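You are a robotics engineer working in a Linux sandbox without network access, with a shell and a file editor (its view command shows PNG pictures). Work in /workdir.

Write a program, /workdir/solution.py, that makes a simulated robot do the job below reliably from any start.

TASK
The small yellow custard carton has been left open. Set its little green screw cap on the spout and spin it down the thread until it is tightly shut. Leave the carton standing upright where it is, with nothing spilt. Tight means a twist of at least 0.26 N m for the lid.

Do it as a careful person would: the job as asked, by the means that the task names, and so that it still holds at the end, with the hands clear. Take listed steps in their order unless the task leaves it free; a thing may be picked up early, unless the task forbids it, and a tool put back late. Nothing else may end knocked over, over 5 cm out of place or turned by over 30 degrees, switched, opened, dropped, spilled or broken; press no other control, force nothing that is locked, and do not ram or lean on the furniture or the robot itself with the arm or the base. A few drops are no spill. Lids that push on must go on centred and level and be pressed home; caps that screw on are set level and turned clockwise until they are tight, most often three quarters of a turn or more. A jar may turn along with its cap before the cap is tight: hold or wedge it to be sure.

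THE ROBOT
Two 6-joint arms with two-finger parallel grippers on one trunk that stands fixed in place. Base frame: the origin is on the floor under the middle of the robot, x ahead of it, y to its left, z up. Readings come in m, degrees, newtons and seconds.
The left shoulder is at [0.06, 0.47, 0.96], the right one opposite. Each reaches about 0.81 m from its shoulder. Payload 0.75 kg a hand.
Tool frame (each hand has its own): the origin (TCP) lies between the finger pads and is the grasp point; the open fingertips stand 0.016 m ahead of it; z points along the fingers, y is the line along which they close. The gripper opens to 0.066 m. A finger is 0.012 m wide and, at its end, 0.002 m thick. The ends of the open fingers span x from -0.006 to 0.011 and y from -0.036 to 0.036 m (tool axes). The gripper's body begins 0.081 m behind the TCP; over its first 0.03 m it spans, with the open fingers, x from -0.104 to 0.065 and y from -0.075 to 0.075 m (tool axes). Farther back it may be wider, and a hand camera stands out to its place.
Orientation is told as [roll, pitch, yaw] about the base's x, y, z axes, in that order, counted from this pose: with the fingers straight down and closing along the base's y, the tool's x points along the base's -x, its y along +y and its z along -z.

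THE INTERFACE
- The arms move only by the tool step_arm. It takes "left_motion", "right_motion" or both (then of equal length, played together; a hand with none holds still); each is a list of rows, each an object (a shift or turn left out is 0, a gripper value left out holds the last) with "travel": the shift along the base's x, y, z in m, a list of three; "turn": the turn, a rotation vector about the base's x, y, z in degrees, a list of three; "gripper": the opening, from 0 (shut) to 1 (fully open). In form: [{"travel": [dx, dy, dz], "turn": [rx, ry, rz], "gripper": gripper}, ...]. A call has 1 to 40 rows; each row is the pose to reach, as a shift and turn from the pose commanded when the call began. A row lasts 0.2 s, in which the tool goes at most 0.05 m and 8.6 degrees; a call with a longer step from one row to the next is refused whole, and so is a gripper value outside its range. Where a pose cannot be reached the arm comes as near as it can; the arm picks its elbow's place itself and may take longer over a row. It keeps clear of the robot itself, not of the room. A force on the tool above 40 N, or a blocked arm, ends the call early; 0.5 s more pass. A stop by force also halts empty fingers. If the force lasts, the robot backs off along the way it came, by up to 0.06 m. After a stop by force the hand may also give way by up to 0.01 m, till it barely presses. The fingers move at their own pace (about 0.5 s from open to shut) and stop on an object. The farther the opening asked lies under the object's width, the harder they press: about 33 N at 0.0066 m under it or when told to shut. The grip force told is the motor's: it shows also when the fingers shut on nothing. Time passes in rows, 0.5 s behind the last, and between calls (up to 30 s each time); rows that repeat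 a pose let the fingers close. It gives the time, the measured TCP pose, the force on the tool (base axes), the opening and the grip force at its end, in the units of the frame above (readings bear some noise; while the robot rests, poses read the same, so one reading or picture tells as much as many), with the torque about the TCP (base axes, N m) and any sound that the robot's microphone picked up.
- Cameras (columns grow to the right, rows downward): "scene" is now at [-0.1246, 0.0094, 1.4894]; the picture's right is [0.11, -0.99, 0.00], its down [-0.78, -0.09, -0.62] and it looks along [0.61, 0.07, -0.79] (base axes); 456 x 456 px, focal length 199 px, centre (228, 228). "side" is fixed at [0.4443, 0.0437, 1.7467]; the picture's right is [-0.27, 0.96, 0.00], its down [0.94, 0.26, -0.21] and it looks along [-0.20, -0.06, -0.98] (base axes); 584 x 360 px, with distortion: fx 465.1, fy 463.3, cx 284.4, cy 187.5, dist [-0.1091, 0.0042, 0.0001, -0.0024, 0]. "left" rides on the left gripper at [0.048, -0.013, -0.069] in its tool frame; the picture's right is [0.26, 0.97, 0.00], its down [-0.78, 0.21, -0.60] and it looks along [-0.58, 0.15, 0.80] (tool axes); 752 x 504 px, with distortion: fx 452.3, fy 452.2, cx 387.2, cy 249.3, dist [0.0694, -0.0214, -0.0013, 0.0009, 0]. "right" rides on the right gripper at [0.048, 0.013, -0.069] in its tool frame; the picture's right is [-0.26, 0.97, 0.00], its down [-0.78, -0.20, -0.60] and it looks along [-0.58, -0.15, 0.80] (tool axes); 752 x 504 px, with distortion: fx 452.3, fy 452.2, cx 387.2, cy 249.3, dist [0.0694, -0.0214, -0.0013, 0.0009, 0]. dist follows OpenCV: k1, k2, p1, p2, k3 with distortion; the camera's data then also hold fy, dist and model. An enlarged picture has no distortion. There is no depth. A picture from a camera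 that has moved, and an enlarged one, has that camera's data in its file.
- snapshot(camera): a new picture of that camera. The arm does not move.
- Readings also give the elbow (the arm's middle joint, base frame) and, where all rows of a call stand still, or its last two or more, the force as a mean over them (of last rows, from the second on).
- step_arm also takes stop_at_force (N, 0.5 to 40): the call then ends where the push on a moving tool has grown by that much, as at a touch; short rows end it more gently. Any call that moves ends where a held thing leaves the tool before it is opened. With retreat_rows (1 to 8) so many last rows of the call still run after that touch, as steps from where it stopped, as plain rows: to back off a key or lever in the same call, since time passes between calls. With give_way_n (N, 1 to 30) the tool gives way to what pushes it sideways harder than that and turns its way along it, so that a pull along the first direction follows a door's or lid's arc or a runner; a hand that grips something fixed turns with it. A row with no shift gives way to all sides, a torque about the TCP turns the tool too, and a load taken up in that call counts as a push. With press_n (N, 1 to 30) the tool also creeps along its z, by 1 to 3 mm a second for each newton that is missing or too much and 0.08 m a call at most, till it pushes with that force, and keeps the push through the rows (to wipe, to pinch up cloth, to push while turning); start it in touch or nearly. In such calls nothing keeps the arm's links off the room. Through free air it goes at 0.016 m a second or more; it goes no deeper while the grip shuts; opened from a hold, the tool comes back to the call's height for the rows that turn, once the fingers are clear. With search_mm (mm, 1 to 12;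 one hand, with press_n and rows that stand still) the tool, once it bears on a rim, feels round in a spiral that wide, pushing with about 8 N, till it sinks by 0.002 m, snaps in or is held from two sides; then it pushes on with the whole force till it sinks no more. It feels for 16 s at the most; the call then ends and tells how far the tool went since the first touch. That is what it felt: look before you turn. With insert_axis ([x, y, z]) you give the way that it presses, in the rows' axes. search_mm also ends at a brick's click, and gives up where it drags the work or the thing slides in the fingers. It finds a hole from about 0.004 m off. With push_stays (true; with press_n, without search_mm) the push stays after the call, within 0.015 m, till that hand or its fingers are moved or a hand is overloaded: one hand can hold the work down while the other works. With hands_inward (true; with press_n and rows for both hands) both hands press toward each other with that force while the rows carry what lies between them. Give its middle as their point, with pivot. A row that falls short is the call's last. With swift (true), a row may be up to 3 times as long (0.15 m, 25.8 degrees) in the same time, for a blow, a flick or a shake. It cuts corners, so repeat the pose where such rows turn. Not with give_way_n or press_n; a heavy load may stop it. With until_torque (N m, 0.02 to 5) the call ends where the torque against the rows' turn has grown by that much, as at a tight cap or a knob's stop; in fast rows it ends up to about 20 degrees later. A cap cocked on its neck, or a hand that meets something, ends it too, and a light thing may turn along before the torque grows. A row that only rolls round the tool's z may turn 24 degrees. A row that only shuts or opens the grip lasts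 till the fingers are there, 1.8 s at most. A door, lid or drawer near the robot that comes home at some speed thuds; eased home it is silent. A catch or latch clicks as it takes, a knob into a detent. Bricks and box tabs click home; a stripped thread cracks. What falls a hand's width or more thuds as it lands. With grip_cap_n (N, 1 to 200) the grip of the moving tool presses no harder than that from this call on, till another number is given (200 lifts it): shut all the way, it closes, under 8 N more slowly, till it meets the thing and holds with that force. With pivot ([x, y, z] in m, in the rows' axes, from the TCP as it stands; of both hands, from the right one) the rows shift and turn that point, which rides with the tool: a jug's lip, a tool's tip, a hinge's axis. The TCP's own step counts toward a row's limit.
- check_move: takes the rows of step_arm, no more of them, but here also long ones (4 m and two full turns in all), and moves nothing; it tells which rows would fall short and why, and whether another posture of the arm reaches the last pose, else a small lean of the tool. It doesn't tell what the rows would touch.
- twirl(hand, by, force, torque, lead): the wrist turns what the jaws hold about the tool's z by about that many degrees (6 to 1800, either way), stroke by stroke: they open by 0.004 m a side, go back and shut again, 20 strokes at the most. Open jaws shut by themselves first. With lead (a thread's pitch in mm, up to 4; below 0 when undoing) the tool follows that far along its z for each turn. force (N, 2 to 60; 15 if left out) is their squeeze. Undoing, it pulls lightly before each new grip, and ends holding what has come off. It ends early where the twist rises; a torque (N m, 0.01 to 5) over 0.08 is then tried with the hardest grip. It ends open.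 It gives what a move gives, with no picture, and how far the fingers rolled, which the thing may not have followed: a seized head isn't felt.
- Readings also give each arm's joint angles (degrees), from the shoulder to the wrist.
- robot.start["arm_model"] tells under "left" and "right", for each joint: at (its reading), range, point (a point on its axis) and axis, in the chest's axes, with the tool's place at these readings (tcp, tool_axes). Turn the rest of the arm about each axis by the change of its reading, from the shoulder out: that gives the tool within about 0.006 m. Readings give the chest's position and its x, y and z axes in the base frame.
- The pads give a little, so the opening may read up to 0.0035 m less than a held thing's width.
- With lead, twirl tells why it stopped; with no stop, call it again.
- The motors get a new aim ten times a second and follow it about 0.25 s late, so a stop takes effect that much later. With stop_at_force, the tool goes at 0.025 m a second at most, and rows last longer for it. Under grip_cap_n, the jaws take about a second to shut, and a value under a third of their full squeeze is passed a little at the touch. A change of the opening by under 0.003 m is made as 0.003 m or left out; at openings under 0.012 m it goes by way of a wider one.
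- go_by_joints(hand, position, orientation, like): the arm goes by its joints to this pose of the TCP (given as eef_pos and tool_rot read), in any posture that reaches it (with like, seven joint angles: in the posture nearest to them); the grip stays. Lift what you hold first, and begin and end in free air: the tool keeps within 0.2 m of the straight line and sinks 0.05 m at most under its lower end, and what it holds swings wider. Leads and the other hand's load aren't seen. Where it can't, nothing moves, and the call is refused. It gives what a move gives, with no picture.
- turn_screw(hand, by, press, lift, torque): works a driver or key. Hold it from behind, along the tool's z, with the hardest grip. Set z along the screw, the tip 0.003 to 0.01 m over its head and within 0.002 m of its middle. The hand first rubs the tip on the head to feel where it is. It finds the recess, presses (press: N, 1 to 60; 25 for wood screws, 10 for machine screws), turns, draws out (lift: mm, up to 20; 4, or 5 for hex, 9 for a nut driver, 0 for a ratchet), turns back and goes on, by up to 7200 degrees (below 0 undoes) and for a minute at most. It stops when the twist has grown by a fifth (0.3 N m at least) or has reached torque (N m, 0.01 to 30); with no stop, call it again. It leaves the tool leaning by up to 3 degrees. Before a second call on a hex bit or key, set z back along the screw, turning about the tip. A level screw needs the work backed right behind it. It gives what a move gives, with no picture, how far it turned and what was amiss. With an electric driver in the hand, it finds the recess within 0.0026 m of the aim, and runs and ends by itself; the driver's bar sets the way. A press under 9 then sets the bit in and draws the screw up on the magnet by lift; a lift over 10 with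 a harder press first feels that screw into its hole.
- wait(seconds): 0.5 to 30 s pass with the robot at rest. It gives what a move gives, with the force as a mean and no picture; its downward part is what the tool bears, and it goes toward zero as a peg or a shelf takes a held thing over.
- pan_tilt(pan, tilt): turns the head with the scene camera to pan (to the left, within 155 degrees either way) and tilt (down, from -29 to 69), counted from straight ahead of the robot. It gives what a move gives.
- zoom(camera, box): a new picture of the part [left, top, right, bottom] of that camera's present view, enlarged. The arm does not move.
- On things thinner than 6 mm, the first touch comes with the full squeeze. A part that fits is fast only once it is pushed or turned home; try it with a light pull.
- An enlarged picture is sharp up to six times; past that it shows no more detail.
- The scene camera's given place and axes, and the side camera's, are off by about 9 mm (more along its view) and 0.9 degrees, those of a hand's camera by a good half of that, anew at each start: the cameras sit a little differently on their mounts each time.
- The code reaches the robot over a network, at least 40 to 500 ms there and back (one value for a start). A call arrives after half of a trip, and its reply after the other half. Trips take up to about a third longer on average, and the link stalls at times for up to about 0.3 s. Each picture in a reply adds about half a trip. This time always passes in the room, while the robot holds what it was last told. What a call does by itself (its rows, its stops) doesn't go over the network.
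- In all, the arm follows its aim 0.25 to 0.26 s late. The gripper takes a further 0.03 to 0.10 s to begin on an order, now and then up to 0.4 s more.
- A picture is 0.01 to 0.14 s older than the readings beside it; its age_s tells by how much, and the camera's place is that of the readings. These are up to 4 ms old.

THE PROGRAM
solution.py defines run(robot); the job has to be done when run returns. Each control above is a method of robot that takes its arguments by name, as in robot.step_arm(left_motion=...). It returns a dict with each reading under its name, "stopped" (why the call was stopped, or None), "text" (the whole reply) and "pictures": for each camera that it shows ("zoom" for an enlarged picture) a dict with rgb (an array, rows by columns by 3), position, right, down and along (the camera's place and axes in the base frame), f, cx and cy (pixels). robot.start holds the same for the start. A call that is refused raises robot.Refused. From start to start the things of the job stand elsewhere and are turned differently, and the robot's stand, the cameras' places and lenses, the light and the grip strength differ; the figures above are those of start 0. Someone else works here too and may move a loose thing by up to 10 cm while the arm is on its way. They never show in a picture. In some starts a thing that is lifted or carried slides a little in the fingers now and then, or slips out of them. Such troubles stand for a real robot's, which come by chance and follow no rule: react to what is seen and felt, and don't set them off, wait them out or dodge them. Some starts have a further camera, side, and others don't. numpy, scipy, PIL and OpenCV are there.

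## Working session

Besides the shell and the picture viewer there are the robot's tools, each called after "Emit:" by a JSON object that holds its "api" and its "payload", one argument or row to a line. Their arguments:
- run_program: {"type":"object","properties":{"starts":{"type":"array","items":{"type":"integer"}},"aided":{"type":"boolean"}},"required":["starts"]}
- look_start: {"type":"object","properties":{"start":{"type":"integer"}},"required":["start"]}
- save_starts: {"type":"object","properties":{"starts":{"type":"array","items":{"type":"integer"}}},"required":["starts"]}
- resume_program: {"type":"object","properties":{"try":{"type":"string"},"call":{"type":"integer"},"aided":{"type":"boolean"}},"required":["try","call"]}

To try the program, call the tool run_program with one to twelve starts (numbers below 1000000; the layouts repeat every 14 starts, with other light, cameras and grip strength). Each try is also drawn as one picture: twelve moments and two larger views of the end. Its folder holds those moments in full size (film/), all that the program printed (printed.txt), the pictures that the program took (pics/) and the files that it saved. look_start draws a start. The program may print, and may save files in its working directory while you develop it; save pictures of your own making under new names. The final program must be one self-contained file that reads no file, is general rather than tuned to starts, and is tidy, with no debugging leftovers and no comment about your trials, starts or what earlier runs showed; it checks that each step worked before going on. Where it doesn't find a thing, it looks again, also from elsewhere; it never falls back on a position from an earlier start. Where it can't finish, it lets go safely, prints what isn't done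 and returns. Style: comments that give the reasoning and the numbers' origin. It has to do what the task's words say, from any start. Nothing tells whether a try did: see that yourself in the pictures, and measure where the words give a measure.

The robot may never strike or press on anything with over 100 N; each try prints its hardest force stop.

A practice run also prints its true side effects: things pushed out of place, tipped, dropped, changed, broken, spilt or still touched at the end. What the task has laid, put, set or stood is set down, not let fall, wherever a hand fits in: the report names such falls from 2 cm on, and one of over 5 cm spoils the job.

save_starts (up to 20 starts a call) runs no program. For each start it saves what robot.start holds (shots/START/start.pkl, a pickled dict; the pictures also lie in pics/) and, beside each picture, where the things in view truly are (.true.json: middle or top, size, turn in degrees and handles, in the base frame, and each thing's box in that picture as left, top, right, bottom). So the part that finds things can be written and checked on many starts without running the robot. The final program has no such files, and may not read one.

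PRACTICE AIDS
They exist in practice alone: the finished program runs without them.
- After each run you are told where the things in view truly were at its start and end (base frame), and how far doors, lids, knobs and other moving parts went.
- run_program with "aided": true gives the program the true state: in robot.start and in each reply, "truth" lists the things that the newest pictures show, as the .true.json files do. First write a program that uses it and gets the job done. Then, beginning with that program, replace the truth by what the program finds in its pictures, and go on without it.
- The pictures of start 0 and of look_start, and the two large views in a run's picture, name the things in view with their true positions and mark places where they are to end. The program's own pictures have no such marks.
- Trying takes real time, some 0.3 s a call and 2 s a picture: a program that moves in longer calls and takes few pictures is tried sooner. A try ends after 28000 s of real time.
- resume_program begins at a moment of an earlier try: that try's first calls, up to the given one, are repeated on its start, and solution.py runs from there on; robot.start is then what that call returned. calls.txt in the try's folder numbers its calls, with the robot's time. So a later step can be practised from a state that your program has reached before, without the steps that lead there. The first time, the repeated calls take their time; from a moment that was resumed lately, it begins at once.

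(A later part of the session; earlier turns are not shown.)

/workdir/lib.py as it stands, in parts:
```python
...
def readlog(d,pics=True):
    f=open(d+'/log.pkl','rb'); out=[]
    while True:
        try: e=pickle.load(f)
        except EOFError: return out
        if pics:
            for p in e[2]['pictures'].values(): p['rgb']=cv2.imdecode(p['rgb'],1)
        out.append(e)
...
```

```bash
cd /workdir; ls; cat lib.py; cat proto.py
```

```text
__pycache__
an1.py
an2.py
an3.py
an4.py
an5.py
an6.py
an7.py
an8.py
lib.py
pics
proto.py
runs
sheet.py
shots
solution.py
start0
state.pkl
state7.pkl
v
vis.py
import numpy as np, cv2, pickle, json, time
from scipy.spatial.transform import Rotation as Rot
R0=np.diag([-1.,1,-1])
SH={'left':np.array([0.06,0.47,0.96]),'right':np.array([0.06,-0.47,0.96])}
def pose(r,h):
    return np.array(r[h+'_eef_pos'],float), Rot.from_euler('xyz',r[h+'_tool_rot'],degrees=True).as_matrix()@R0
def orient(head,tilt):
    return Rot.from_euler('yz',[-tilt,head],degrees=True).as_matrix()@R0
def headtilt(R):
    e=Rot.from_matrix(R@R0).as_euler('xyz',degrees=True); return np.round([e[2],-e[1],e[0]],1)
def rv(R): return Rot.from_matrix(R).as_rotvec(degrees=True)
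class Bot:
    def __init__(s,robot):
        s.robot=robot; s.r=robot.start; s.log=[]
    def step(s,h,rows,**k):
        s.r=s.robot.step_arm(**{h+'_motion':rows},**k); return s.r
    def rel(s,h,d=(0,0,0),w=(0,0,0),grip=None,v=0.03,a=6,hold=1,**k):
        d=np.array(d,float);w=np.array(w,float)
        n=int(max(1,np.ceil(np.linalg.norm(d)/v),np.ceil(np.linalg.norm(w)/a)))
        rows=[]
        for i in list(range(1,n+1))+[n]*hold:
            row={'travel':(d*i/n).tolist(),'turn':(w*i/n).tolist()}
            if grip is not None: row['gripper']=grip
            rows.append(row)
        return s.step(h,rows,**k)
    def go(s,h,p,R,**k):
        p0,Rc=pose(s.r,h)
        return s.rel(h,np.array(p)-p0,rv(R@Rc.T),**k)
    def show(s,h,tag=''):
        r=s.r;p,R=pose(r,h)
        print(tag,'t',r['clock'],p,headtilt(R),'F',r[h+'_wrist_force'],'T',r[h+'_wrist_torque'],'gap',r[h+'_finger_gap'],r[h+'_gripper_force'],'stop',r['stopped'])
def thing(r,name):
    t=r.get('truth')
    if t is None: return None
    if isinstance(t,dict): t=t['things']
    for x in t:
        if x['name']==name: return x
def save(name,pic,r=None):
    d={k:v for k,v in pic.items()}
    if r is not None: d['r']={k:v for k,v in r.items() if k not in('pictures',)}
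    pickle.dump(d,open(name+'.pkl','wb'))
class Logged:
    """records every call and reply (without pictures)"""
    def __init__(s,robot):
        s._r=robot; s.start=robot.start; s.Refused=robot.Refused; s._f=open('log.pkl','wb'); s._n=0
        s._put('start',{},robot.start)
    def _put(s,name,k,r):
        d={a:b for a,b in r.items() if a!='pictures'}
        d['pictures']={c:{a:(cv2.imencode('.png',b)[1] if a=='rgb' else b) for a,b in p.items()} for c,p in r.get('pictures',{}).items()}
        pickle.dump((name,k,d),s._f); s._f.flush()
    def __getattr__(s,name):
        f=getattr(s._r,name)
        def g(**k):
            r=f(**k); s._put(name,k,r); return r
        return g
def readlog(d,pics=True):
    f=open(d+'/log.pkl','rb'); out=[]
    while True:
        try: e=pickle.load(f)
        except EOFError: return out
        if pics:
            for p in e[2]['pictures'].values(): p['rgb']=cv2.imdecode(p['rgb'],1)
        out.append(e)
J6=[0,1,3,4,5,6]
class Kin:
    def __init__(s,start,h):
        m=start['arm_model'][h]; c=np.array(start['chest position'])
        s.at=np.radians(m['at'])[J6]; s.pt=np.array(m['point'])[J6]+c; s.ax=np.array(m['axis'],float)[J6]
        s.ax/=np.linalg.norm(s.ax,axis=1)[:,None]
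        s.p=np.array(m['tcp'])+c; s.R=Rot.from_matrix(np.array(m['tool_axes']).T).as_matrix()
    def fk(s,q):
        R=np.eye(3);t=np.zeros(3);A=[];P=[]
        for a,p,d in zip(s.ax,s.pt,q-s.at):
            A.append(R@a);P.append(R@p+t)
            M=cv2.Rodrigues(a*d)[0]; t=t+R@(p-M@p); R=R@M
        p=R@s.p+t; A=np.array(A)
        return p,R@s.R,np.vstack([np.cross(A,p-np.array(P)).T,A.T])
    def ik(s,p,R,q):
        q=q.copy()
        for i in range(50):
            a,B,J=s.fk(q); e=np.r_[p-a,Rot.from_matrix(R@B.T).as_rotvec()]
            if np.abs(e).max()<1e-6: break
            dq=np.linalg.solve(J.T@J+1e-6*np.eye(6),J.T@e); q+=dq*min(1,0.3/np.abs(dq).max())
        return q
def joints(r,h): return np.radians(r[h+'_joint angles'])[J6]
def efforts(K,r,h,q):
    """motor torque beyond gravity, signed like the joint's motion"""
    p,R,J=K.fk(q); F=np.array(r[h+'_wrist_force']);T=np.array(r[h+'_wrist_torque'])
    return -np.r_[(J[:3].T@F+J[3:].T@np.cross(-0.2*R[:,2],F))[:3],(J[3:].T@T)[3:]]
from lib import *
from vis import *
np.set_printoptions(precision=1,suppress=True,linewidth=190)
def turn(v): return Rot.from_rotvec(v,degrees=True).as_matrix()
def between(a,b):
    c=np.cross(a,b); return Rot.from_rotvec(c/max(np.linalg.norm(c),1e-9)*np.arctan2(np.linalg.norm(c),a@b)).as_matrix()
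GIVE=np.radians([0.25,0.45,0.25,1.4,0.7,0])
FRIC=np.array([[0.43,1.8,1.5,0.09,0.37,0],[-0.43,-3.3,-2.0,-0.09,-0.37,0]])
class Arm:
    def __init__(s,robot,h,model=None):
        s.robot,s.h=robot,h; s.K=Kin(model or robot.start,h); s.take(robot.start); s.off=np.zeros(3); s.dead=0.06; s.free=True
    def take(s,r,aim=None):
        s.r=r; s.p,s.R=pose(r,s.h); s.q=s.K.ik(s.p,s.R,joints(r,s.h)); s.gap=r[s.h+'_finger_gap']; s.tau=efforts(s.K,r,s.h,s.q)
        c=s.q+s.tau*GIVE
        s.aim=c if aim is None else aim+0.4*(c-aim)
    def follow(s,path,grip=None,hold=1,force=None,**k):
        q=s.q; e=e0=s.aim-q; p0,Ra,_=s.K.fk(s.aim); rows=[]; ref=q.copy(); fr=np.zeros(6)
        for i,(p,R) in enumerate(path):
            q=s.K.ik(p,R,q); d=q-ref; mv=np.abs(d)>np.radians(s.dead)
            fr=np.where(mv,np.where(d>0,FRIC[0],FRIC[1]),fr)
            e=(fr+(0 if force is None else s.K.fk(q)[2][:3].T@force))*GIVE
            if force is None and s.free: e=np.where(fr>0,np.maximum(e,e0),np.where(fr<0,np.minimum(e,e0),e))
            ref=np.where(mv,q,ref)
            a,B,_=s.K.fk(ref+e); row={'travel':(a-p0).tolist(),'turn':rv(B@Ra.T).tolist()}
            if grip is not None: row['gripper']=grip
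            rows.append(row)
        small=np.abs(ref-s.q).max()<0.1
        r=s.robot.step_arm(**{s.h+'_motion':rows+rows[-1:]*hold},**k); s.take(r,ref+e if small and not r['stopped'] and 'press_n' not in k else None)
        return r
    def go(s,p,R=None,v=0.02,a=4.5,**k):
        R=s.R if R is None else R; w=rv(R@s.R.T); d=p-s.p
        n=int(max(1,np.ceil(np.linalg.norm(d)/v),np.ceil(np.linalg.norm(w)/a)))
        s.follow([(s.p+d*i/n,turn(w*i/n)@s.R) for i in range(1,n+1)],**k); s.err=(s.p-p)*1e3
    def exact(s,p,R=None,tol=0.8,ztol=1.2,**k):
        R=s.R if R is None else R; out=''
        for i in range(6):
            s.go(p,R,**k); out+=str(s.err)
            if np.linalg.norm(s.err[:2])<tol and abs(s.err[2])<ztol: break
        print('   err',out,rv(s.R@R.T))
    def raw(s,rows,**k):
        r=s.robot.step_arm(**{s.h+'_motion':rows},**k); s.take(r); return r
    def grip(s,g,**k): return s.follow([(s.p,s.R)],grip=g,hold=4,**k)
    def look(s,box=None):
        box=box or ([215,0,615,268] if s.h=='left' else [200,0,600,268])
        r=s.robot.zoom(camera=s.h,box=box); s.last=r; v=View(r['pictures']['zoom']); v.o=v.o-s.R@s.off; return v
    def calib(s):
        v=View(s.robot.snapshot(camera=s.h)['pictures'][s.h]); o=lambda e:finger_outline(s.gap)
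        sc,p=coarse(v,o,s.p,s.R.T,0.016,0.21); p,F,q,_=refine(v,o,p,s.R.T,lean=0.01); s.off=(p-s.p)@s.R; print('calib',s.off*1e3,sc,q)
    def show(s,tag):
        r=s.r;h=s.h
        print(tag,'t',r['clock'],s.p*1e3,headtilt(s.R),'F',r[h+'_wrist_force'],'tau',s.tau,'roll %.2f'%s.tau[5],'gap',s.gap,r[h+'_gripper_force'],'stop',r['stopped'],[l for l in r['text'].split('\n') if not l.startswith(('left','right','chest','head','clock'))])
    def tr(s,r=None):
        r=r or s.r
        return ' '.join('%s %s yaw %d tilt %d'%(x['name'][:3],np.round(np.array(x['centre'])*1e3).astype(int),x['yaw'],x['tilt']) if x else '-' for x in (thing(r,'lid'),thing(r,'custard carton')))
    def truth(s): print('      truth',s.tr(s.last))
    def brief(s,tag): print(tag,s.p*1e3,headtilt(s.R),s.tau[:5],'%.2f'%s.tau[5],s.gap,s.tr(),s.r['stopped'] or '')
def grasp_pose(base,n,head,tilt,clear=0.002):
    B=between(UP,n); R=B@orient(head,tilt); fw=B@[np.cos(np.radians(head)),np.sin(np.radians(head)),0]
    return base-0.0045*fw+clear*n-R@[0.008,0,0.016],R
def radial(h,c): return np.degrees(np.arctan2(*(c-SH[h])[[1,0]]))
held=lambda e:cap_outline(e,sides=False)
def pick(A,c,head,tilt):
    n=UP; p,R=grasp_pose(c,n,head,tilt)
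    A.go(np.r_[(p-R[:,2]*0.08)[:2],1.06],R); A.go(p-R[:,2]*0.03+[0,0,.015],R,grip=0.75); A.calib()
    for back in (0.012,0.0):
        c,n,q,sc=locate(A.look(),cap_outline,c,n); print('cap',c*1e3,np.degrees(n[:2]),q)
        p,R=grasp_pose(c,n,head,tilt); A.exact(p+n*back,R,v=0.008,tol=1.5 if back else 1,ztol=3 if back else 1)
    A.grip(0); A.show('shut')
    c,n,q,sc=locate(A.look(),held,c,n); print('cap',c*1e3,np.degrees(n[:2]),q,'in tool',(c-A.p)@A.R*1e3,n@A.R*57.3); A.truth()
    hc,hn=(c-A.p)@A.R,n@A.R
    A.go(A.p+[0,0,.02]); A.go(np.r_[(A.p-A.R[:,2]*0.1)[:2],1.07]); A.show('up')
    return hc,hn
def place(A,sp,hc,hn,head,tilt):
    R=orient(head,tilt); A.go(sp+[0,0,0.04]-R@hc,R); A.exact(sp+[0,0,0.018]-R@hc,R,tol=2,ztol=3)
    sn=UP
    for gap in (0.007,0.003):
        v=A.look(); sp,sn,q,sc=locate(v,spout_outline,sp,sn)
        c,n,q2,_=locate(v,held,A.p+A.R@hc,A.R@hn,0.005,0.06); hc,hn=(c-A.p)@A.R,n@A.R
        print('spout',sp*1e3,np.degrees(sn[:2]),'%.2f %.2f'%(sc,q),'cap-sp',(c-sp)*1e3,np.degrees(n-sn)[:2],'%.2f'%q2); A.truth()
        R=between(n,sn)@A.R; A.exact(sp+gap*sn-R@hc,R,v=0.005,tol=0.7,ztol=2)
    return sp,sn,hc,hn
```

```bash
cd /workdir; cat vis.py; cat solution.py; cat runs/008_start3/printed.txt | cut -c1-260
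```

```text
import numpy as np, cv2
from scipy.optimize import least_squares
from scipy.ndimage import map_coordinates
UP=np.array([0,0,1.])
def unit(v): return np.asarray(v,float)/np.linalg.norm(v)
def frame(n):
    a=unit(np.cross([0,1,0.01],n)); return np.array([a,np.cross(n,a),n])
DARK,GREY,GREEN,YELLOW=range(4)
MIX=np.array([[.33,.33,.33],[.5,.5,-1],[1,-.5,0],[-.5,-.5,1]],np.float32)
class View:
    def __init__(s,pic):
        s.f,s.c=float(pic['f']),np.array([pic['cx'],pic['cy']],float)
        rgb=np.asarray(pic['rgb'])
        if pic.get('dist') is not None:
            K=np.array([[s.f,0,s.c[0]],[0,pic.get('fy',s.f),s.c[1]],[0,0,1]]); N=K.copy(); N[1,1]=s.f
            m=cv2.initUndistortRectifyMap(K,np.array(pic['dist'],float),None,N,rgb.shape[1::-1],cv2.CV_32FC1)
            rgb=cv2.remap(rgb,*m,cv2.INTER_LINEAR,borderMode=cv2.BORDER_REPLICATE)
        s.rgb=cv2.GaussianBlur(rgb.astype(np.float32),(0,0),0.8)
        s.ch=np.moveaxis(s.rgb@MIX.T/(cv2.blur(s.rgb.mean(2),(41,41))+15)[...,None],2,0).copy()
        s.o=np.array(pic['position'],float); s.A=np.array([pic['right'],pic['down'],pic['along']],float)
    def project(s,P):
        q=(np.asarray(P)-s.o)@s.A.T
        return s.c+s.f*q[...,:2]/np.maximum(q[...,2:],1e-3)
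    def ray(s,uv): return np.r_[(np.asarray(uv)-s.c)/s.f,1]@s.A
    def depth(s,p): return (p-s.o)@s.A[2]
    def at(s,uv):
        return np.stack([map_coordinates(s.rgb[...,k],[uv[...,1],uv[...,0]],order=1,mode='nearest') for k in range(3)],-1)
def greenness(c): return (c[...,1]-np.maximum(c[...,0],c[...,2]))/(c[...,1]+15)
def yellowness(c): return (np.minimum(c[...,0],c[...,1])-c[...,2])/(np.maximum(c[...,0],c[...,1])+10)
def is_yellow(c): return (yellowness(c)>0.45)&(c[...,1]>0.72*c[...,0])&(c[...,0]>0.8*c[...,1])
ANG=np.linspace(0,2*np.pi,60,endpoint=False); RING=np.c_[np.cos(ANG),np.sin(ANG),0*ANG]; ROUND=np.cross(UP,RING)
CAP=np.array([(0.0003,0.0137),(0.0089,0.0133),(0.0100,0.01283),(0.0104,0.01193)])
SP=dict(ri=0.00935,ro=0.0110,h=0.0100,rf=0.01624,t=0.00093)
def marks(X,T,kind): return np.c_[X,T,np.full(len(X),kind)]
def hides(eye,X,r,z0,z1):
    """points X that a cylinder about the z axis hides from the eye"""
    P=X[:,None]+np.linspace(0.001,0.05,50)[:,None]*((eye-X)/np.linalg.norm(eye-X,axis=1)[:,None])[:,None]
    return ((np.hypot(P[...,0],P[...,1])<r)&(P[...,2]>z0)&(P[...,2]<z1)).any(1)
def spout_outline(eye,S=SP):
    near=RING@unit(eye*[1,1,0]); fl=S['rf']*RING-np.outer(S['h']+S['t']*(near>0),UP)
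    return np.r_[marks(S['ri']*RING,ROUND,DARK),marks(S['ro']*RING,ROUND,GREY)[near<0.1],marks(fl,ROUND,GREY)[~hides(eye,fl,S['ro']+.001,-S['h'],.001)]]
def cap_outline(eye,C=CAP,sides=True):
    out=[]
    for d,t in zip(RING,ROUND):
        X=np.outer(C[:,1],d)+np.outer(C[:,0],UP); e=eye-X[0]
        if e@d>0: out.append(np.r_[X[0],t,GREEN])
        else:
            e=eye-X; out.append(np.r_[X[np.argmin(np.arctan2(e[:,2],-e@d))],t,GREEN])
    rho=np.hypot(*eye[:2]); r=C[1,1]
    if sides and rho>2*r:
        for s in (1,-1):
            a=np.arctan2(eye[1],eye[0])+s*np.arccos(r/rho)
            out+=[np.r_[r*np.cos(a),r*np.sin(a),z,s*UP,GREEN] for z in np.linspace(0.0015,0.0085,5)]
    return np.array(out)
def finger_outline(gap):
    out=[]; s=np.linspace(0.15,0.85,10)[:,None]
    a=np.array([0.008,gap/2,0.016]); b=a-[0.01,0,0]; c=a+[0,0.00145,0]
    for side in (1,-1):
        for u,v in ((b+0.016*np.array([-0.33,0.082,-1]),b),(b,a),(c,c+0.016*np.array([0.204,0.42,-1]))):
            out.append(marks((u+s*(v-u))*[1,side,1],np.tile(-side*unit(v-u)*[1,side,1],(10,1)),DARK))
    return np.concatenate(out)
def geom(view,p,F,E):
    u=view.project(p+E[:,:3]@F); t=view.project(p+(E[:,:3]+1e-4*E[:,3:6])@F)-u
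    t/=np.linalg.norm(t,axis=1)[:,None]+1e-9
    return u,np.c_[-t[:,1],t[:,0]]
def coarse(view,outline,guess,F,reach=0.03,span=0.15):
    depth=view.depth(guess); px=view.f/depth*1e-3
    k=min(1,2.2/px); m=int(reach*1e3*px*k); pad=2*m+100; G={}; best=(-1,guess)
    for s in np.linspace(-span,span,2*int(span/0.03)+1):
        p=view.o+(guess-view.o)*np.exp(s); E=outline((view.o-p)@F.T); u,nr=geom(view,p,F,E)
        acc=np.zeros((2*m+1,2*m+1),np.float32)
        for (x,y),(a,b),kind in zip(np.round((u+.5)*k-.5).astype(int)+pad,nr,E[:,6].astype(int)):
            if kind not in G: G[kind]=[np.pad(g,pad) for g in np.gradient(cv2.GaussianBlur(cv2.resize(view.ch[kind],None,fx=k,fy=k,interpolation=cv2.INTER_AREA),(0,0),1.0))[::-1]]
            gx,gy=(g[max(y-m,0):y+m+1,max(x-m,0):x+m+1] for g in G[kind])
            if gx.shape==acc.shape: acc+=np.clip(gx*a+gy*b-np.abs(gx*b-gy*a),0,0.03)
        acc/=0.03*len(E); y,x=np.unravel_index(acc.argmax(),acc.shape)
        if acc[y,x]>best[0]: best=(acc[y,x],view.o+view.ray(view.project(p)+np.array([x-m,y-m])/k)*depth*np.exp(s))
    return best
def search(view,u,nr,kind,w):
    t=np.arange(-w-1,w+1.01,.5); P=u[:,None]+t[:,None]*nr[:,None]
    prof=map_coordinates(view.ch,[kind[:,None]+0*t,P[...,1],P[...,0]],order=1,mode='nearest'); g=prof[:,4:]-prof[:,:-4]; t=t[2:-2]
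    i=g.argmax(1); j=np.arange(len(i)); ok=(i>0)&(i<len(t)-1)&(g[j,i]>0.04); i=np.clip(i,1,len(t)-2)
    off=t[i]+.25*(g[j,i-1]-g[j,i+1])/np.minimum(g[j,i-1]-2*g[j,i]+g[j,i+1],-1e-6)
    H,W=view.rgb.shape[:2]; ok&=(u.min(1)>w+3)&(u[:,0]<W-w-3)&(u[:,1]<H-w-3)
    return u+off[:,None]*nr,ok
def refine(view,outline,p,F,lean=5.,widths=(1.2,0.8,0.5,0.4)):
    px=view.f/view.depth(p)*1e-3; w0=np.zeros(3)
    for w in widths:
        E=outline((view.o-p)@F.T); N=len(E); u,nr=geom(view,p,F,E); pts,ok=search(view,u,nr,E[:,6],max(2,round(w*px))); E,pts,nr=E[ok],pts[ok],nr[ok]
        un=lambda x:(p+x[:3]*1e-3,cv2.Rodrigues(np.radians(x[3:]))[0].T@F)
        def f(x):
            q,G=un(x); return np.r_[((view.project(q+E[:,:3]@G)-pts)*nr).sum(1)/px,(w0+x[3:])*0.1/np.broadcast_to(lean,3)]
        s=least_squares(f,np.zeros(6),loss='cauchy',f_scale=max(w/5,0.4/px),max_nfev=20); p,F=un(s.x); w0=w0+s.x[3:]
    res=s.fun[:-3]; good=np.abs(res)<max(0.15,0.6/px)
    return p,F,good.sum()/N,(E,pts,nr,good)
def locate(view,outline,p,n,reach=0.02,span=0.15,lean=5.):
    F=frame(n); sc,p=coarse(view,outline,p,F,reach,span); p,F,q,d=refine(view,outline,p,F,lean); view.dbg=getattr(view,'dbg',[])+[d]
    return p,F[2],q,sc
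def draw(view,z=1):
    im=cv2.resize(np.clip(view.rgb[...,::-1],0,255).astype(np.uint8),None,fx=z,fy=z,interpolation=cv2.INTER_CUBIC)
    for E,pts,nr,good in view.dbg:
        for u,g in zip(pts,good): cv2.circle(im,tuple(np.round((u+.5)*z-.5).astype(int).tolist()),2,(255,255,0) if g else (0,0,255),-1)
    return im
import sys,os,time
sys.path.insert(0,'/workdir')
from proto import *
def run(robot):
    robot=Logged(robot)
    sp,sn,hc,hn,off,st=pickle.load(open('/workdir/state7.pkl','rb'))
    A=Arm(robot,'left',st); A.off=off; sn=unit([0.016,0.019,1])
    hd=radial('left',sp)
    for k in range(6):
        c,n,q,_=locate(A.look(),held,A.p+A.R@hc,A.R@hn,0.005,0.06); hc2=(c-A.p)@A.R; print('held',hc2*1e3,n@A.R*57.3,q)
        R=A.R
        for i in range(1,8):
            Ri=turn(-10*i*sn)@R; A.go(c-Ri@hc2,Ri,a=3.5,force=-sn*8); A.brief('turn')
        A.free=False; A.grip(0.65); A.free=True; A.brief('open')
        c,n,q,_=locate(A.look(),cap_outline,A.p+A.R@hc2,sn,0.005,0.06); print('cap',c*1e3,n[:2]*57.3,q)
        p,R=grasp_pose(c+sn*0.004,sn,hd+35,33); A.go(p,R)
        c,n,q,_=locate(A.look(),cap_outline,c,sn,0.008,0.06); print('cap',c*1e3,n[:2]*57.3,q)
        p,R=grasp_pose(c,n,hd+35,33); A.exact(p,R,tol=1,ztol=1)
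        A.grip(0); A.brief('shut')
    A.grip(0.65); A.go(A.p+[0,0,.05])
held [ 6.  -0.1 21.9] [-32.7  -0.4 -47.1] 0.95
turn [ 447.3  131.2 1037.3] [-13.9  34.6  -3. ] [-0.6 -0.4  3.7  0.4 -0.5] 0.25 0.026 lid [ 452  125 1024] yaw 135 tilt 1 cus [451 124 957] yaw -65 tilt 1 
turn [ 447.3  131.7 1036.9] [-24.   35.2  -3.2] [-1.5  1.6  4.8  0.2 -0.4] 0.14 0.026 lid [ 451  125 1024] yaw 124 tilt 1 cus [451 124 957] yaw -66 tilt 1 
turn [ 446.7  132.7 1036.8] [-34.4  35.5  -3.2] [-1.4  1.3  2.8  0.1  0.2] 0.05 0.026 lid [ 450  125 1024] yaw 114 tilt 1 cus [450 125 957] yaw -69 tilt 1 
turn [ 448.6  133.3 1037.1] [-44.3  35.9  -3.3] [-1.2  7.1  1.6 -0.   0.3] -0.05 0.0259 lid [ 451  126 1024] yaw 104 tilt 1 cus [450 125 957] yaw -69 tilt 1 
turn [ 448.4  133.8 1037.4] [-54.6  36.2  -2.9] [-2.1  4.7  1.8 -0.1  0.4] -0.07 0.0259 lid [ 451  126 1024] yaw 95 tilt 1 cus [450 125 957] yaw -69 tilt 1 
turn [ 450.4  134.  1037.8] [-64.8  36.2  -3.3] [-2.2  7.5  1.7 -0.2  0.3] -0.14 0.0259 lid [ 452  126 1024] yaw 84 tilt 1 cus [451 125 957] yaw -69 tilt 2 
turn [ 450.9  134.2 1037.9] [-75.6  36.8  -2.2] [-2.2  6.5  1.  -0.1  0.1] -0.20 0.0259 lid [ 452  126 1024] yaw 74 tilt 1 cus [450 125 957] yaw -70 tilt 1 
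open [ 455.3  138.6 1030.2] [-76.6  35.7  -1.5] [ 0.2 -2.7 -0.9 -0.  -0.3] -0.00 0.043 lid [ 449  125 1023] yaw 74 tilt 0 cus [449 125 956] yaw -70 tilt 0 
cap [ 455.3  121.6 1007.5] [-4.1  3. ] 0.18571428571428572
cap [ 451.9  128.8 1015.8] [-1.5  0.9] 0.8714285714285714
   err [-0.2  0.4  0.1] [-0.3 -0.2 -0.3]
shut [ 444.4  130.1 1035.4] [-5.4 34.8 -1.2] [ 0.   0.3 -0.3  0.1  0.4] 0.04 0.0261 lid [ 449  125 1023] yaw 74 tilt 0 cus [449 125 957] yaw -70 tilt 0 
held [ 4.8 -0.1 21. ] [-31.2  -0.  -48.1] 0.9166666666666666
turn [ 443.6  131.9 1035.2] [-14.6  34.9  -1.8] [-0.2  0.2  4.4  0.2 -0.2] 0.04 0.026 lid [ 448  126 1023] yaw 65 tilt 1 cus [448 125 957] yaw -70 tilt 1 
turn [ 443.9  132.4 1034.9] [-25.1  34.7  -1.6] [-0.5  1.8  5.3  0.3 -0.3] 0.11 0.0261 lid [ 448  125 1023] yaw 54 tilt 1 cus [448 125 957] yaw -71 tilt 0 
turn [ 441.9  133.6 1035.3] [-35.1  34.9  -2. ] [-1.   0.9  4.6  0.2 -0.3] 0.11 0.026 lid [ 446  126 1023] yaw 44 tilt 1 cus [446 125 957] yaw -76 tilt 1 
turn [ 444.   133.1 1034.9] [-45.   35.4  -2.4] [-1.5  6.1  1.3  0.   0.4] -0.00 0.026 lid [ 447  125 1023] yaw 34 tilt 1 cus [446 125 957] yaw -76 tilt 1 
turn [ 442.9  133.  1035.2] [-55.   35.6  -2.1] [-2.3  6.5  1.8 -0.   0.4] -0.05 0.026 lid [ 446  125 1023] yaw 24 tilt 0 cus [446 125 957] yaw -76 tilt 0 
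turn [ 443.9  133.8 1035.6] [-65.9  35.9  -2.2] [-2.4  6.3  1.6 -0.1  0.4] -0.12 0.026 lid [ 446  126 1023] yaw 13 tilt 0 cus [446 125 957] yaw -76 tilt 0 
turn [ 447.2  134.3 1035.7] [-75.9  36.5  -1.3] [-3.   6.5  2.2 -0.1  0.1] -0.19 0.026 lid [ 448  126 1023] yaw 3 tilt 1 cus [448 126 957] yaw -72 tilt 0 
open [ 451.3  139.6 1031.3] [-77.4  35.1  -0.1] [ 0.4 -2.9 -1.3 -0.1 -0.1] -0.08 0.043 lid [ 448  125 1023] yaw 3 tilt 0 cus [448 125 956] yaw -72 tilt 0 
cap [ 446.   137.6 1020.5] [5.2 3.9] 0.4714285714285714
cap [ 451.2  128.7 1014.8] [-1.3  1.3] 0.8428571428571429
   err [-0.3 -0.2  1. ] [0.1 0.2 0.2]
shut [ 443.   130.8 1033.9] [-4.2 33.8 -1.3] [ 0.2  1.9 -1.7  0.1  0.4] 0.06 0.0262 lid [ 447  126 1023] yaw 4 tilt 0 cus [447 126 957] yaw -71 tilt 0 
held [ 4.7  0.1 19.5] [-31.   -0.2 -48.2] 0.9333333333333333
turn [ 442.4  132.5 1033.5] [-13.7  33.6  -1.8] [-0.1  0.1  4.2  0.4 -0.3] 0.15 0.0262 lid [ 446  127 1022] yaw -6 tilt 0 cus [446 126 957] yaw -72 tilt 0 
turn [ 440.9  132.8 1033.6] [-23.9  33.7  -2.1] [-0.8  1.2  4.8  0.3 -0.3] 0.16 0.0262 lid [ 444  126 1022] yaw -16 tilt 0 cus [444 126 957] yaw -76 tilt 0 
turn [ 440.9  133.1 1033.4] [-33.5  33.8  -2.2] [-1.2  1.3  4.9  0.1 -0.4] -0.01 0.0262 lid [ 444  126 1022] yaw -25 tilt 0 cus [444 126 957] yaw -76 tilt 0 
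turn [ 440.7  134.5 1033.3] [-43.3  34.5  -2.9] [-1.5  1.   4.1 -0.1 -0.2] -0.10 0.0262 lid [ 443  127 1022] yaw -35 tilt 1 cus [444 127 957] yaw -76 tilt 0 
turn [ 441.6  133.8 1033.4] [-54.1  34.8  -2.3] [-2.   6.6  2.5 -0.1  0.3] -0.07 0.0262 lid [ 444  126 1022] yaw -46 tilt 0 cus [444 126 956] yaw -76 tilt 0 
turn [ 442.7  134.  1033.7] [-64.5  34.6  -2. ] [-1.9  5.9  0.9 -0.2  0.2] -0.17 0.0262 lid [ 444  126 1022] yaw -56 tilt 0 cus [444 126 956] yaw -76 tilt 0 
turn [ 443.4  135.2 1034. ] [-74.6  35.6  -1.8] [-2.3  6.5  1.4 -0.1  0.2] -0.13 0.0262 lid [ 444  127 1022] yaw -66 tilt 1 cus [444 127 957] yaw -76 tilt 0 
open [ 445.8  138.5 1028.6] [-75.8  34.5  -1. ] [-0.  -2.8 -1.4 -0.1  0.2] -0.13 0.0433 lid [ 444  127 1022] yaw -66 tilt 0 cus [444 127 956] yaw -75 tilt 0 
cap [ 444.8  127.1 1015.7] [2.  2.4] 0.8571428571428571
cap [ 447.   130.3 1014.1] [-1.   1.2] 0.8857142857142857
   err [-0.9 -0.7 -1.9][0.4 0.4 0.1] [-0.1 -0.   0.1]
shut [ 441.1  131.5 1033.9] [-4.8 34.2 -1.6] [-0.9  1.5  1.6 -0.  -0.5] -0.03 0.026 lid [ 445  127 1022] yaw -66 tilt 0 cus [445 126 957] yaw -75 tilt 0 
held [ 5.5  0.4 20.3] [-31.2   0.  -48. ] 0.9333333333333333
turn [ 440.5  133.5 1034.1] [-14.2  34.5  -2. ] [-0.4  1.2  4.9  0.3 -0.3] 0.15 0.026 lid [ 444  127 1022] yaw -75 tilt 1 cus [444 127 957] yaw -76 tilt 0 
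turn [ 439.   133.8 1033.9] [-24.3  33.8  -2.4] [-0.7 -0.1  4.3  0.3 -0.2] 0.12 0.026 lid [ 442  127 1022] yaw -85 tilt 1 cus [442 127 957] yaw -80 tilt 0 
turn [ 439.4  134.3 1033.7] [-34.5  34.4  -2.8] [-1.4  2.1  5.4  0.2 -0.4] 0.07 0.026 lid [ 442  128 1022] yaw -96 tilt 1 cus [442 127 957] yaw -81 tilt 0 
turn [ 439.5  133.7 1033.7] [-44.5  34.6  -2.5] [-1.   5.7  2.2  0.   0.1] -0.00 0.0261 lid [ 442  127 1021] yaw -105 tilt 0 cus [442 127 956] yaw -81 tilt 0 
turn [ 440.3  134.8 1034. ] [-54.2  35.2  -2.6] [-2.5  5.9  1.3  0.   0.4] -0.02 0.026 lid [ 442  128 1021] yaw -115 tilt 0 cus [442 127 957] yaw -81 tilt 0 
turn [ 440.9  135.2 1034.1] [-65.   35.5  -2.2] [-1.9  6.8  1.9 -0.1  0.3] -0.20 0.026 lid [ 442  128 1021] yaw -125 tilt 0 cus [442 128 957] yaw -83 tilt 0 
turn [ 444.   137.7 1034.4] [-75.3  35.3  -1.6] [-1.8  7.1  1.4 -0.1  0.3] -0.21 0.026 lid [ 445  130 1021] yaw -134 tilt 0 cus [444 130 957] yaw -92 tilt 0 
open [ 447.7  141.7 1032.6] [-76.8  34.4  -0.4] [ 0.7 -2.4 -0.7 -0.  -0.4] -0.02 0.043 lid [ 444  130 1021] yaw -134 tilt 0 cus [444 130 956] yaw -92 tilt 0 
cap [ 444.8  130.6 1015.3] [2.1 2.2] 0.8714285714285714
cap [ 447.3  134.3 1013.3] [-1.1  0.9] 0.8857142857142857
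   err [-1.4 -0.3  1.2][ 0.5 -1.1  1.2][ 0.  -0.6 -0.3] [-0.4 -0.2  0.3]
shut [ 440.6  134.8 1032.7] [-4.6 34.4 -1.4] [-0.4 -0.2 -0.2  0.1 -0. ] 0.03 0.026 lid [ 444  130 1021] yaw -135 tilt 0 cus [444 130 957] yaw -92 tilt 0 
held [ 4.9  0.4 20. ] [-31.2  -0.3 -48.1] 0.95
turn [ 438.8  136.2 1032.3] [-13.9  34.3  -2.2] [-1.2  2.1  4.9  0.3 -0.4] 0.06 0.026 lid [ 442  130 1021] yaw -144 tilt 0 cus [442 130 956] yaw -102 tilt 0 
turn [ 437.8  138.  1032.3] [-23.7  34.1  -2.4] [-0.8  0.5  3.9  0.  -0.5] -0.10 0.026 lid [ 441  132 1021] yaw -154 tilt 0 cus [441 132 956] yaw -112 tilt 0 
turn [ 438.3  137.9 1032.2] [-33.6  34.5  -2.7] [-1.2  1.4  4.6 -0.  -0.4] -0.14 0.026 lid [ 441  131 1021] yaw -164 tilt 0 cus [441 131 956] yaw -121 tilt 0 
turn [ 438.8  138.  1032.3] [-44.2  34.6  -2.7] [-1.4  6.1  1.1 -0.   0.4] -0.16 0.026 lid [ 441  131 1021] yaw -174 tilt 0 cus [441 131 956] yaw -130 tilt 0 
turn [ 439.2  138.4 1032.4] [-54.6  35.3  -2.1] [-1.6  6.5  1.6 -0.1  0.4] -0.19 0.026 lid [ 441  131 1021] yaw 176 tilt 0 cus [441 131 956] yaw -140 tilt 0 
turn [ 441.6  140.2 1033. ] [-64.9  35.3  -2. ] [-1.7  6.9  1.2 -0.1  0.4] -0.15 0.026 lid [ 443  133 1021] yaw 166 tilt 0 cus [443 133 956] yaw -150 tilt 0 
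turn [ 442.4  141.7 1033.5] [-75.   36.1  -1.6] [-1.5  5.9  0.9 -0.1  0.3] -0.31 0.026 lid [ 443  134 1021] yaw 156 tilt 0 cus [444 134 956] yaw -160 tilt 0 
open [ 444.4  144.1 1029.3] [-76.3  35.3  -0.7] [ 0.3 -2.9 -2.1 -0.1  0.2] -0.07 0.0431 lid [ 444  134 1021] yaw 156 tilt 0 cus [444 134 956] yaw -160 tilt 0 
cap [ 444.2  134.9 1015.1] [1.9 2.2] 0.8428571428571429
cap [ 446.4  138.3 1013.7] [-0.9  0.7] 0.8571428571428571
   err [-0.1  0.4  2. ][-0.6  0.   1.2][-0.2 -0.6 -0.8] [-0.  -0.   0.1]
shut [ 439.5  138.6 1032.5] [-5.1 33.8 -1. ] [0.3 0.6 0.  0.1 0.2] 0.03 0.0261 lid [ 444  134 1021] yaw 156 tilt 0 cus [444 134 957] yaw -160 tilt 0 
held [ 4.4  0.1 19.7] [-31.1  -0.4 -48.1] 0.9166666666666666
turn [ 438.3  141.  1032.3] [-14.4  33.8  -1.7] [-0.6  1.2  4.7  0.1 -0.4] -0.02 0.0261 lid [ 442  135 1021] yaw 146 tilt 0 cus [442 135 957] yaw -169 tilt 0 
turn [ 437.5  142.4 1032. ] [-24.2  33.3  -2. ] [-1.   1.5  4.5  0.2 -0.3] 0.04 0.0261 lid [ 441  136 1021] yaw 137 tilt 0 cus [441 136 956] yaw -179 tilt 0 
turn [ 436.7  141.5 1032.2] [-34.3  33.9  -2.1] [-0.5  0.2  2.5  0.  -0. ] -0.11 0.0261 lid [ 440  134 1021] yaw 127 tilt 0 cus [440 134 956] yaw 171 tilt 0 
turn [ 439.5  142.6 1032.4] [-44.6  34.3  -2.2] [-1.1  7.3  1.7 -0.1  0.5] -0.13 0.0261 lid [ 443  135 1021] yaw 117 tilt 0 cus [443 135 956] yaw 161 tilt 0 
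turn [ 438.6  141.3 1032.5] [-54.7  34.9  -2. ] [-1.4  6.   1.7 -0.2  0.3] -0.27 0.0262 lid [ 441  134 1021] yaw 107 tilt 0 cus [441 134 956] yaw 151 tilt 0 
turn [ 439.   144.  1033.1] [-65.2  35.3  -2. ] [-2.1  6.8  1.2 -0.1  0.3] -0.27 0.0262 lid [ 441  136 1021] yaw 96 tilt 0 cus [441 136 956] yaw 141 tilt 0 
turn [ 443.   145.1 1033.4] [-75.5  35.   -1.2] [-1.5  6.5  1.2 -0.   0.2] -0.28 0.0262 lid [ 444  137 1021] yaw 87 tilt 0 cus [444 137 956] yaw 131 tilt 0 
open [ 446.   147.1 1029.7] [-77.4  34.1   0.2] [-0.4 -2.5 -1.5  0.1  0.1] 0.02 0.0432 lid [ 444  137 1021] yaw 87 tilt 0 cus [444 137 956] yaw 131 tilt 0 
cap [ 444.5  138.  1015.2] [1.7 2. ] 0.8428571428571429
cap [ 447.3  141.1 1013.2] [-1.6  0.8] 0.8285714285714286
   err [-0.3 -0.  -1. ] [-0.   0.4 -0.2]
shut [ 440.1  142.6 1031.6] [-5.2 34.4 -0.9] [-0.  -0.2  0.7 -0.2 -0.3] -0.05 0.0261 lid [ 444  137 1021] yaw 87 tilt 0 cus [444 137 957] yaw 131 tilt 0 
```

```bash
cd /workdir; python3 -c "
from lib import *
L=readlog('runs/008_start3',False)
print(L[5][2]['truth']); print(L[5][2]['text'][:1800])
"; ls runs runs/008_start3; grep -n "def run" -A22 runs/007_start3/*.py 2>/dev/null | head -40
```

```text
[{'name': 'custard carton', 'centre': [0.45, 0.125, 0.957], 'size': [0.075, 0.047, 0.133], 'yaw': -69.0, 'tilt': 1, 'foot_top_z': [0.89, 1.024]}, {'name': 'lid', 'centre': [0.451, 0.126, 1.024], 'size': [0.027, 0.027, 0.011], 'yaw': 104.0, 'tilt': 1, 'foot_top_z': [1.018, 1.03]}, {'name': 'apple', 'centre': [0.66, 0.05, 0.92], 'size': [0.069, 0.069, 0.06], 'yaw': 90.0, 'tilt': 0, 'foot_top_z': [0.89, 0.95]}, {'name': 'apple', 'centre': [0.66, -0.05, 0.92], 'size': [0.068, 0.068, 0.059], 'yaw': 140.0, 'tilt': 0, 'foot_top_z': [0.89, 0.949]}, {'name': 'mug', 'centre': [0.61, 0.181, 1.294], 'size': [0.113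, 0.074, 0.088], 'yaw': -129.0, 'tilt': 0, 'foot_top_z': [1.25, 1.338], 'handles': [[0.58, 0.143, 1.295]]}, {'name': 'mug', 'centre': [0.609, 0.013, 1.294], 'size': [0.113, 0.074, 0.088], 'yaw': -122.0, 'tilt': 0, 'foot_top_z': [1.25, 1.338], 'handles': [[0.583, -0.029, 1.295]]}, {'name': 'fruit bowl', 'centre': [0.55, 0.45, 0.932], 'size': [0.34, 0.331, 0.084], 'yaw': 90.0, 'tilt': 0, 'foot_top_z': [0.89, 0.974]}, {'name': 'soup bowl', 'centre': [0.668, -0.358, 1.281], 'size': [0.14, 0.133, 0.061], 'yaw': -90.0, 'tilt': 0, 'foot_top_z': [1.25, 1.311]}, {'name': 'apple', 'centre': [0.66, -0.15, 0.923], 'size': [0.076, 0.076, 0.066], 'yaw': -170.0, 'tilt': 0, 'foot_top_z': [0.89, 0.956]}, {'name': 'apple', 'centre': [0.66, -0.25, 0.92], 'size': [0.069, 0.069, 0.06], 'yaw': -120.0, 'tilt': 0, 'foot_top_z': [0.89, 0.95]}, {'name': 'mug', 'centre': [0.613, 0.345, 1.294], 'size': [0.113, 0.074, 0.088], 'yaw': -120.0, 'tilt': 0, 'foot_top_z': [1.25, 1.338], 'handles': [[0.588, 0.303, 1.295]]}, {'name': 'mug', 'centre': [0.731, 0.178, 1.294], 'size': [0.113, 0.074, 0.088], 'yaw': -127.0, 'tilt': 0, 'foot_top_z': [1.25, 1.338], 'handles': [[0.702, 0.138, 1.295]]}, {'name': 'soup bowl', 'centre': [0.664, -0.157, 1.281], 'size': [0.14, 0.133, 0.061], 'yaw': -89.0, 'tilt': 0, 'foot_top_z': [1.25, 1.311]}, {'name': 'mug', 'centre': [0.729, 0.012, 1.294], 'size': [0.113, 0.074, 0.088], 'yaw': -127.0, 'tilt': 0, 'foot_top_z': [1.25, 1.338], 'handles': [[0.7, -0.027, 1.295]]}, {'name': 'dresser top drawer', 'centre': [0.482, -0.342, 0.739], 'handles': [[0.3, -0.342, 0.793]], 'moves': 'slides', 'axis': [-1.0, 0.0, 0.0], 'now': 0.0, 'shut_open': [0.0, 0.3]}, {'name': 'mug', 'centre': [0.727, 0.349, 1.294], 'size': [0.113, 0.074, 0.088], 'yaw': -126.0, 'tilt': 0, 'foot_top_z': [1.25, 1.338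], 'handles': [[0.698, 0.309, 1.295]]}]
clock: 60.5
left_eef_pos: [0.4486, 0.1333, 1.0371]
left_tool_rot: [-3.3, -35.9, -44.3]
left_wrist_force: [-14.7, 7.7, 8.0]
left_wrist_torque: [-0.2, -0.22, 0.09]
left_finger_gap: 0.0259
left_gripper_force: 32.8
left_joint angles: [38.3, 8.4, 0.0, 91.1, 9.6, 45.4, -11.7]
left_elbow: [0.1411, 0.406, 1.248]
right_eef_pos: [0.3458, -0.3037, 1.1085]
right_tool_rot: [0.9, -30.8, 44.8]
right_wrist_force: [1.4, 0.4, 0.3]
right_wrist_torque: [-0.01, 0.01, -0.06]
right_finger_gap: 0.066
right_gripper_force: 0.0
right_joint angles: [23.2, -23.5, 0.0, 109.4, 12.8, 66.0, -24.2]
right_elbow: [0.0, -0.495, 1.259]
left joints allow a turn about the tool's z of: [160.0, -180.0]
chest position: [-0.0004, -0.0001, 0.96]
chest axes: [[1.0, 0.0, 0.0003], [0.0, 1.0, 0.0001], [-0.0003, -0.0001, 1.0]]
head pan, tilt: [-3.1, 48.6]
runs:
002_start0
003_start0
003_start4
004_start3
005_start3
006_start3
007_start3
008_start3

runs/008_start3:
calls.txt
film
film.png
log.pkl
pics
printed.txt
solution.py
4:def run(robot):
5-    robot=Logged(robot)
6-    A=Arm(robot,'left'); B=Arm(robot,'right')
7-    c=np.array(thing(robot.start,'lid')['centre']); c[2]=0.89
8-    sp=np.array(thing(robot.start,'custard carton')['centre']); sp[2]=1.023
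9-    B.go(np.array((0.35,-0.3,1.1)),orient(45,30))
10-    hc,hn=pick(A,c,radial('left',c),33)
11-    sp,sn,hc,hn=place(A,sp,hc,hn,radial('left',sp)+35,33)
12-    A.show('above')
13-    A.raw([{}]*6,press_n=3,insert_axis=(-sn).tolist()); A.show('pressed')
14-    v=A.look(); c,n,q2,_=locate(v,held,A.p+A.R@hc,A.R@hn,0.005,0.06); print('cap-sp',(c-sp)*1e3,np.degrees(n-sn)[:2],q2); A.truth()
15-    pickle.dump((sp,sn,hc,hn,A.off,robot.start),open('/workdir/state.pkl','wb'))
```

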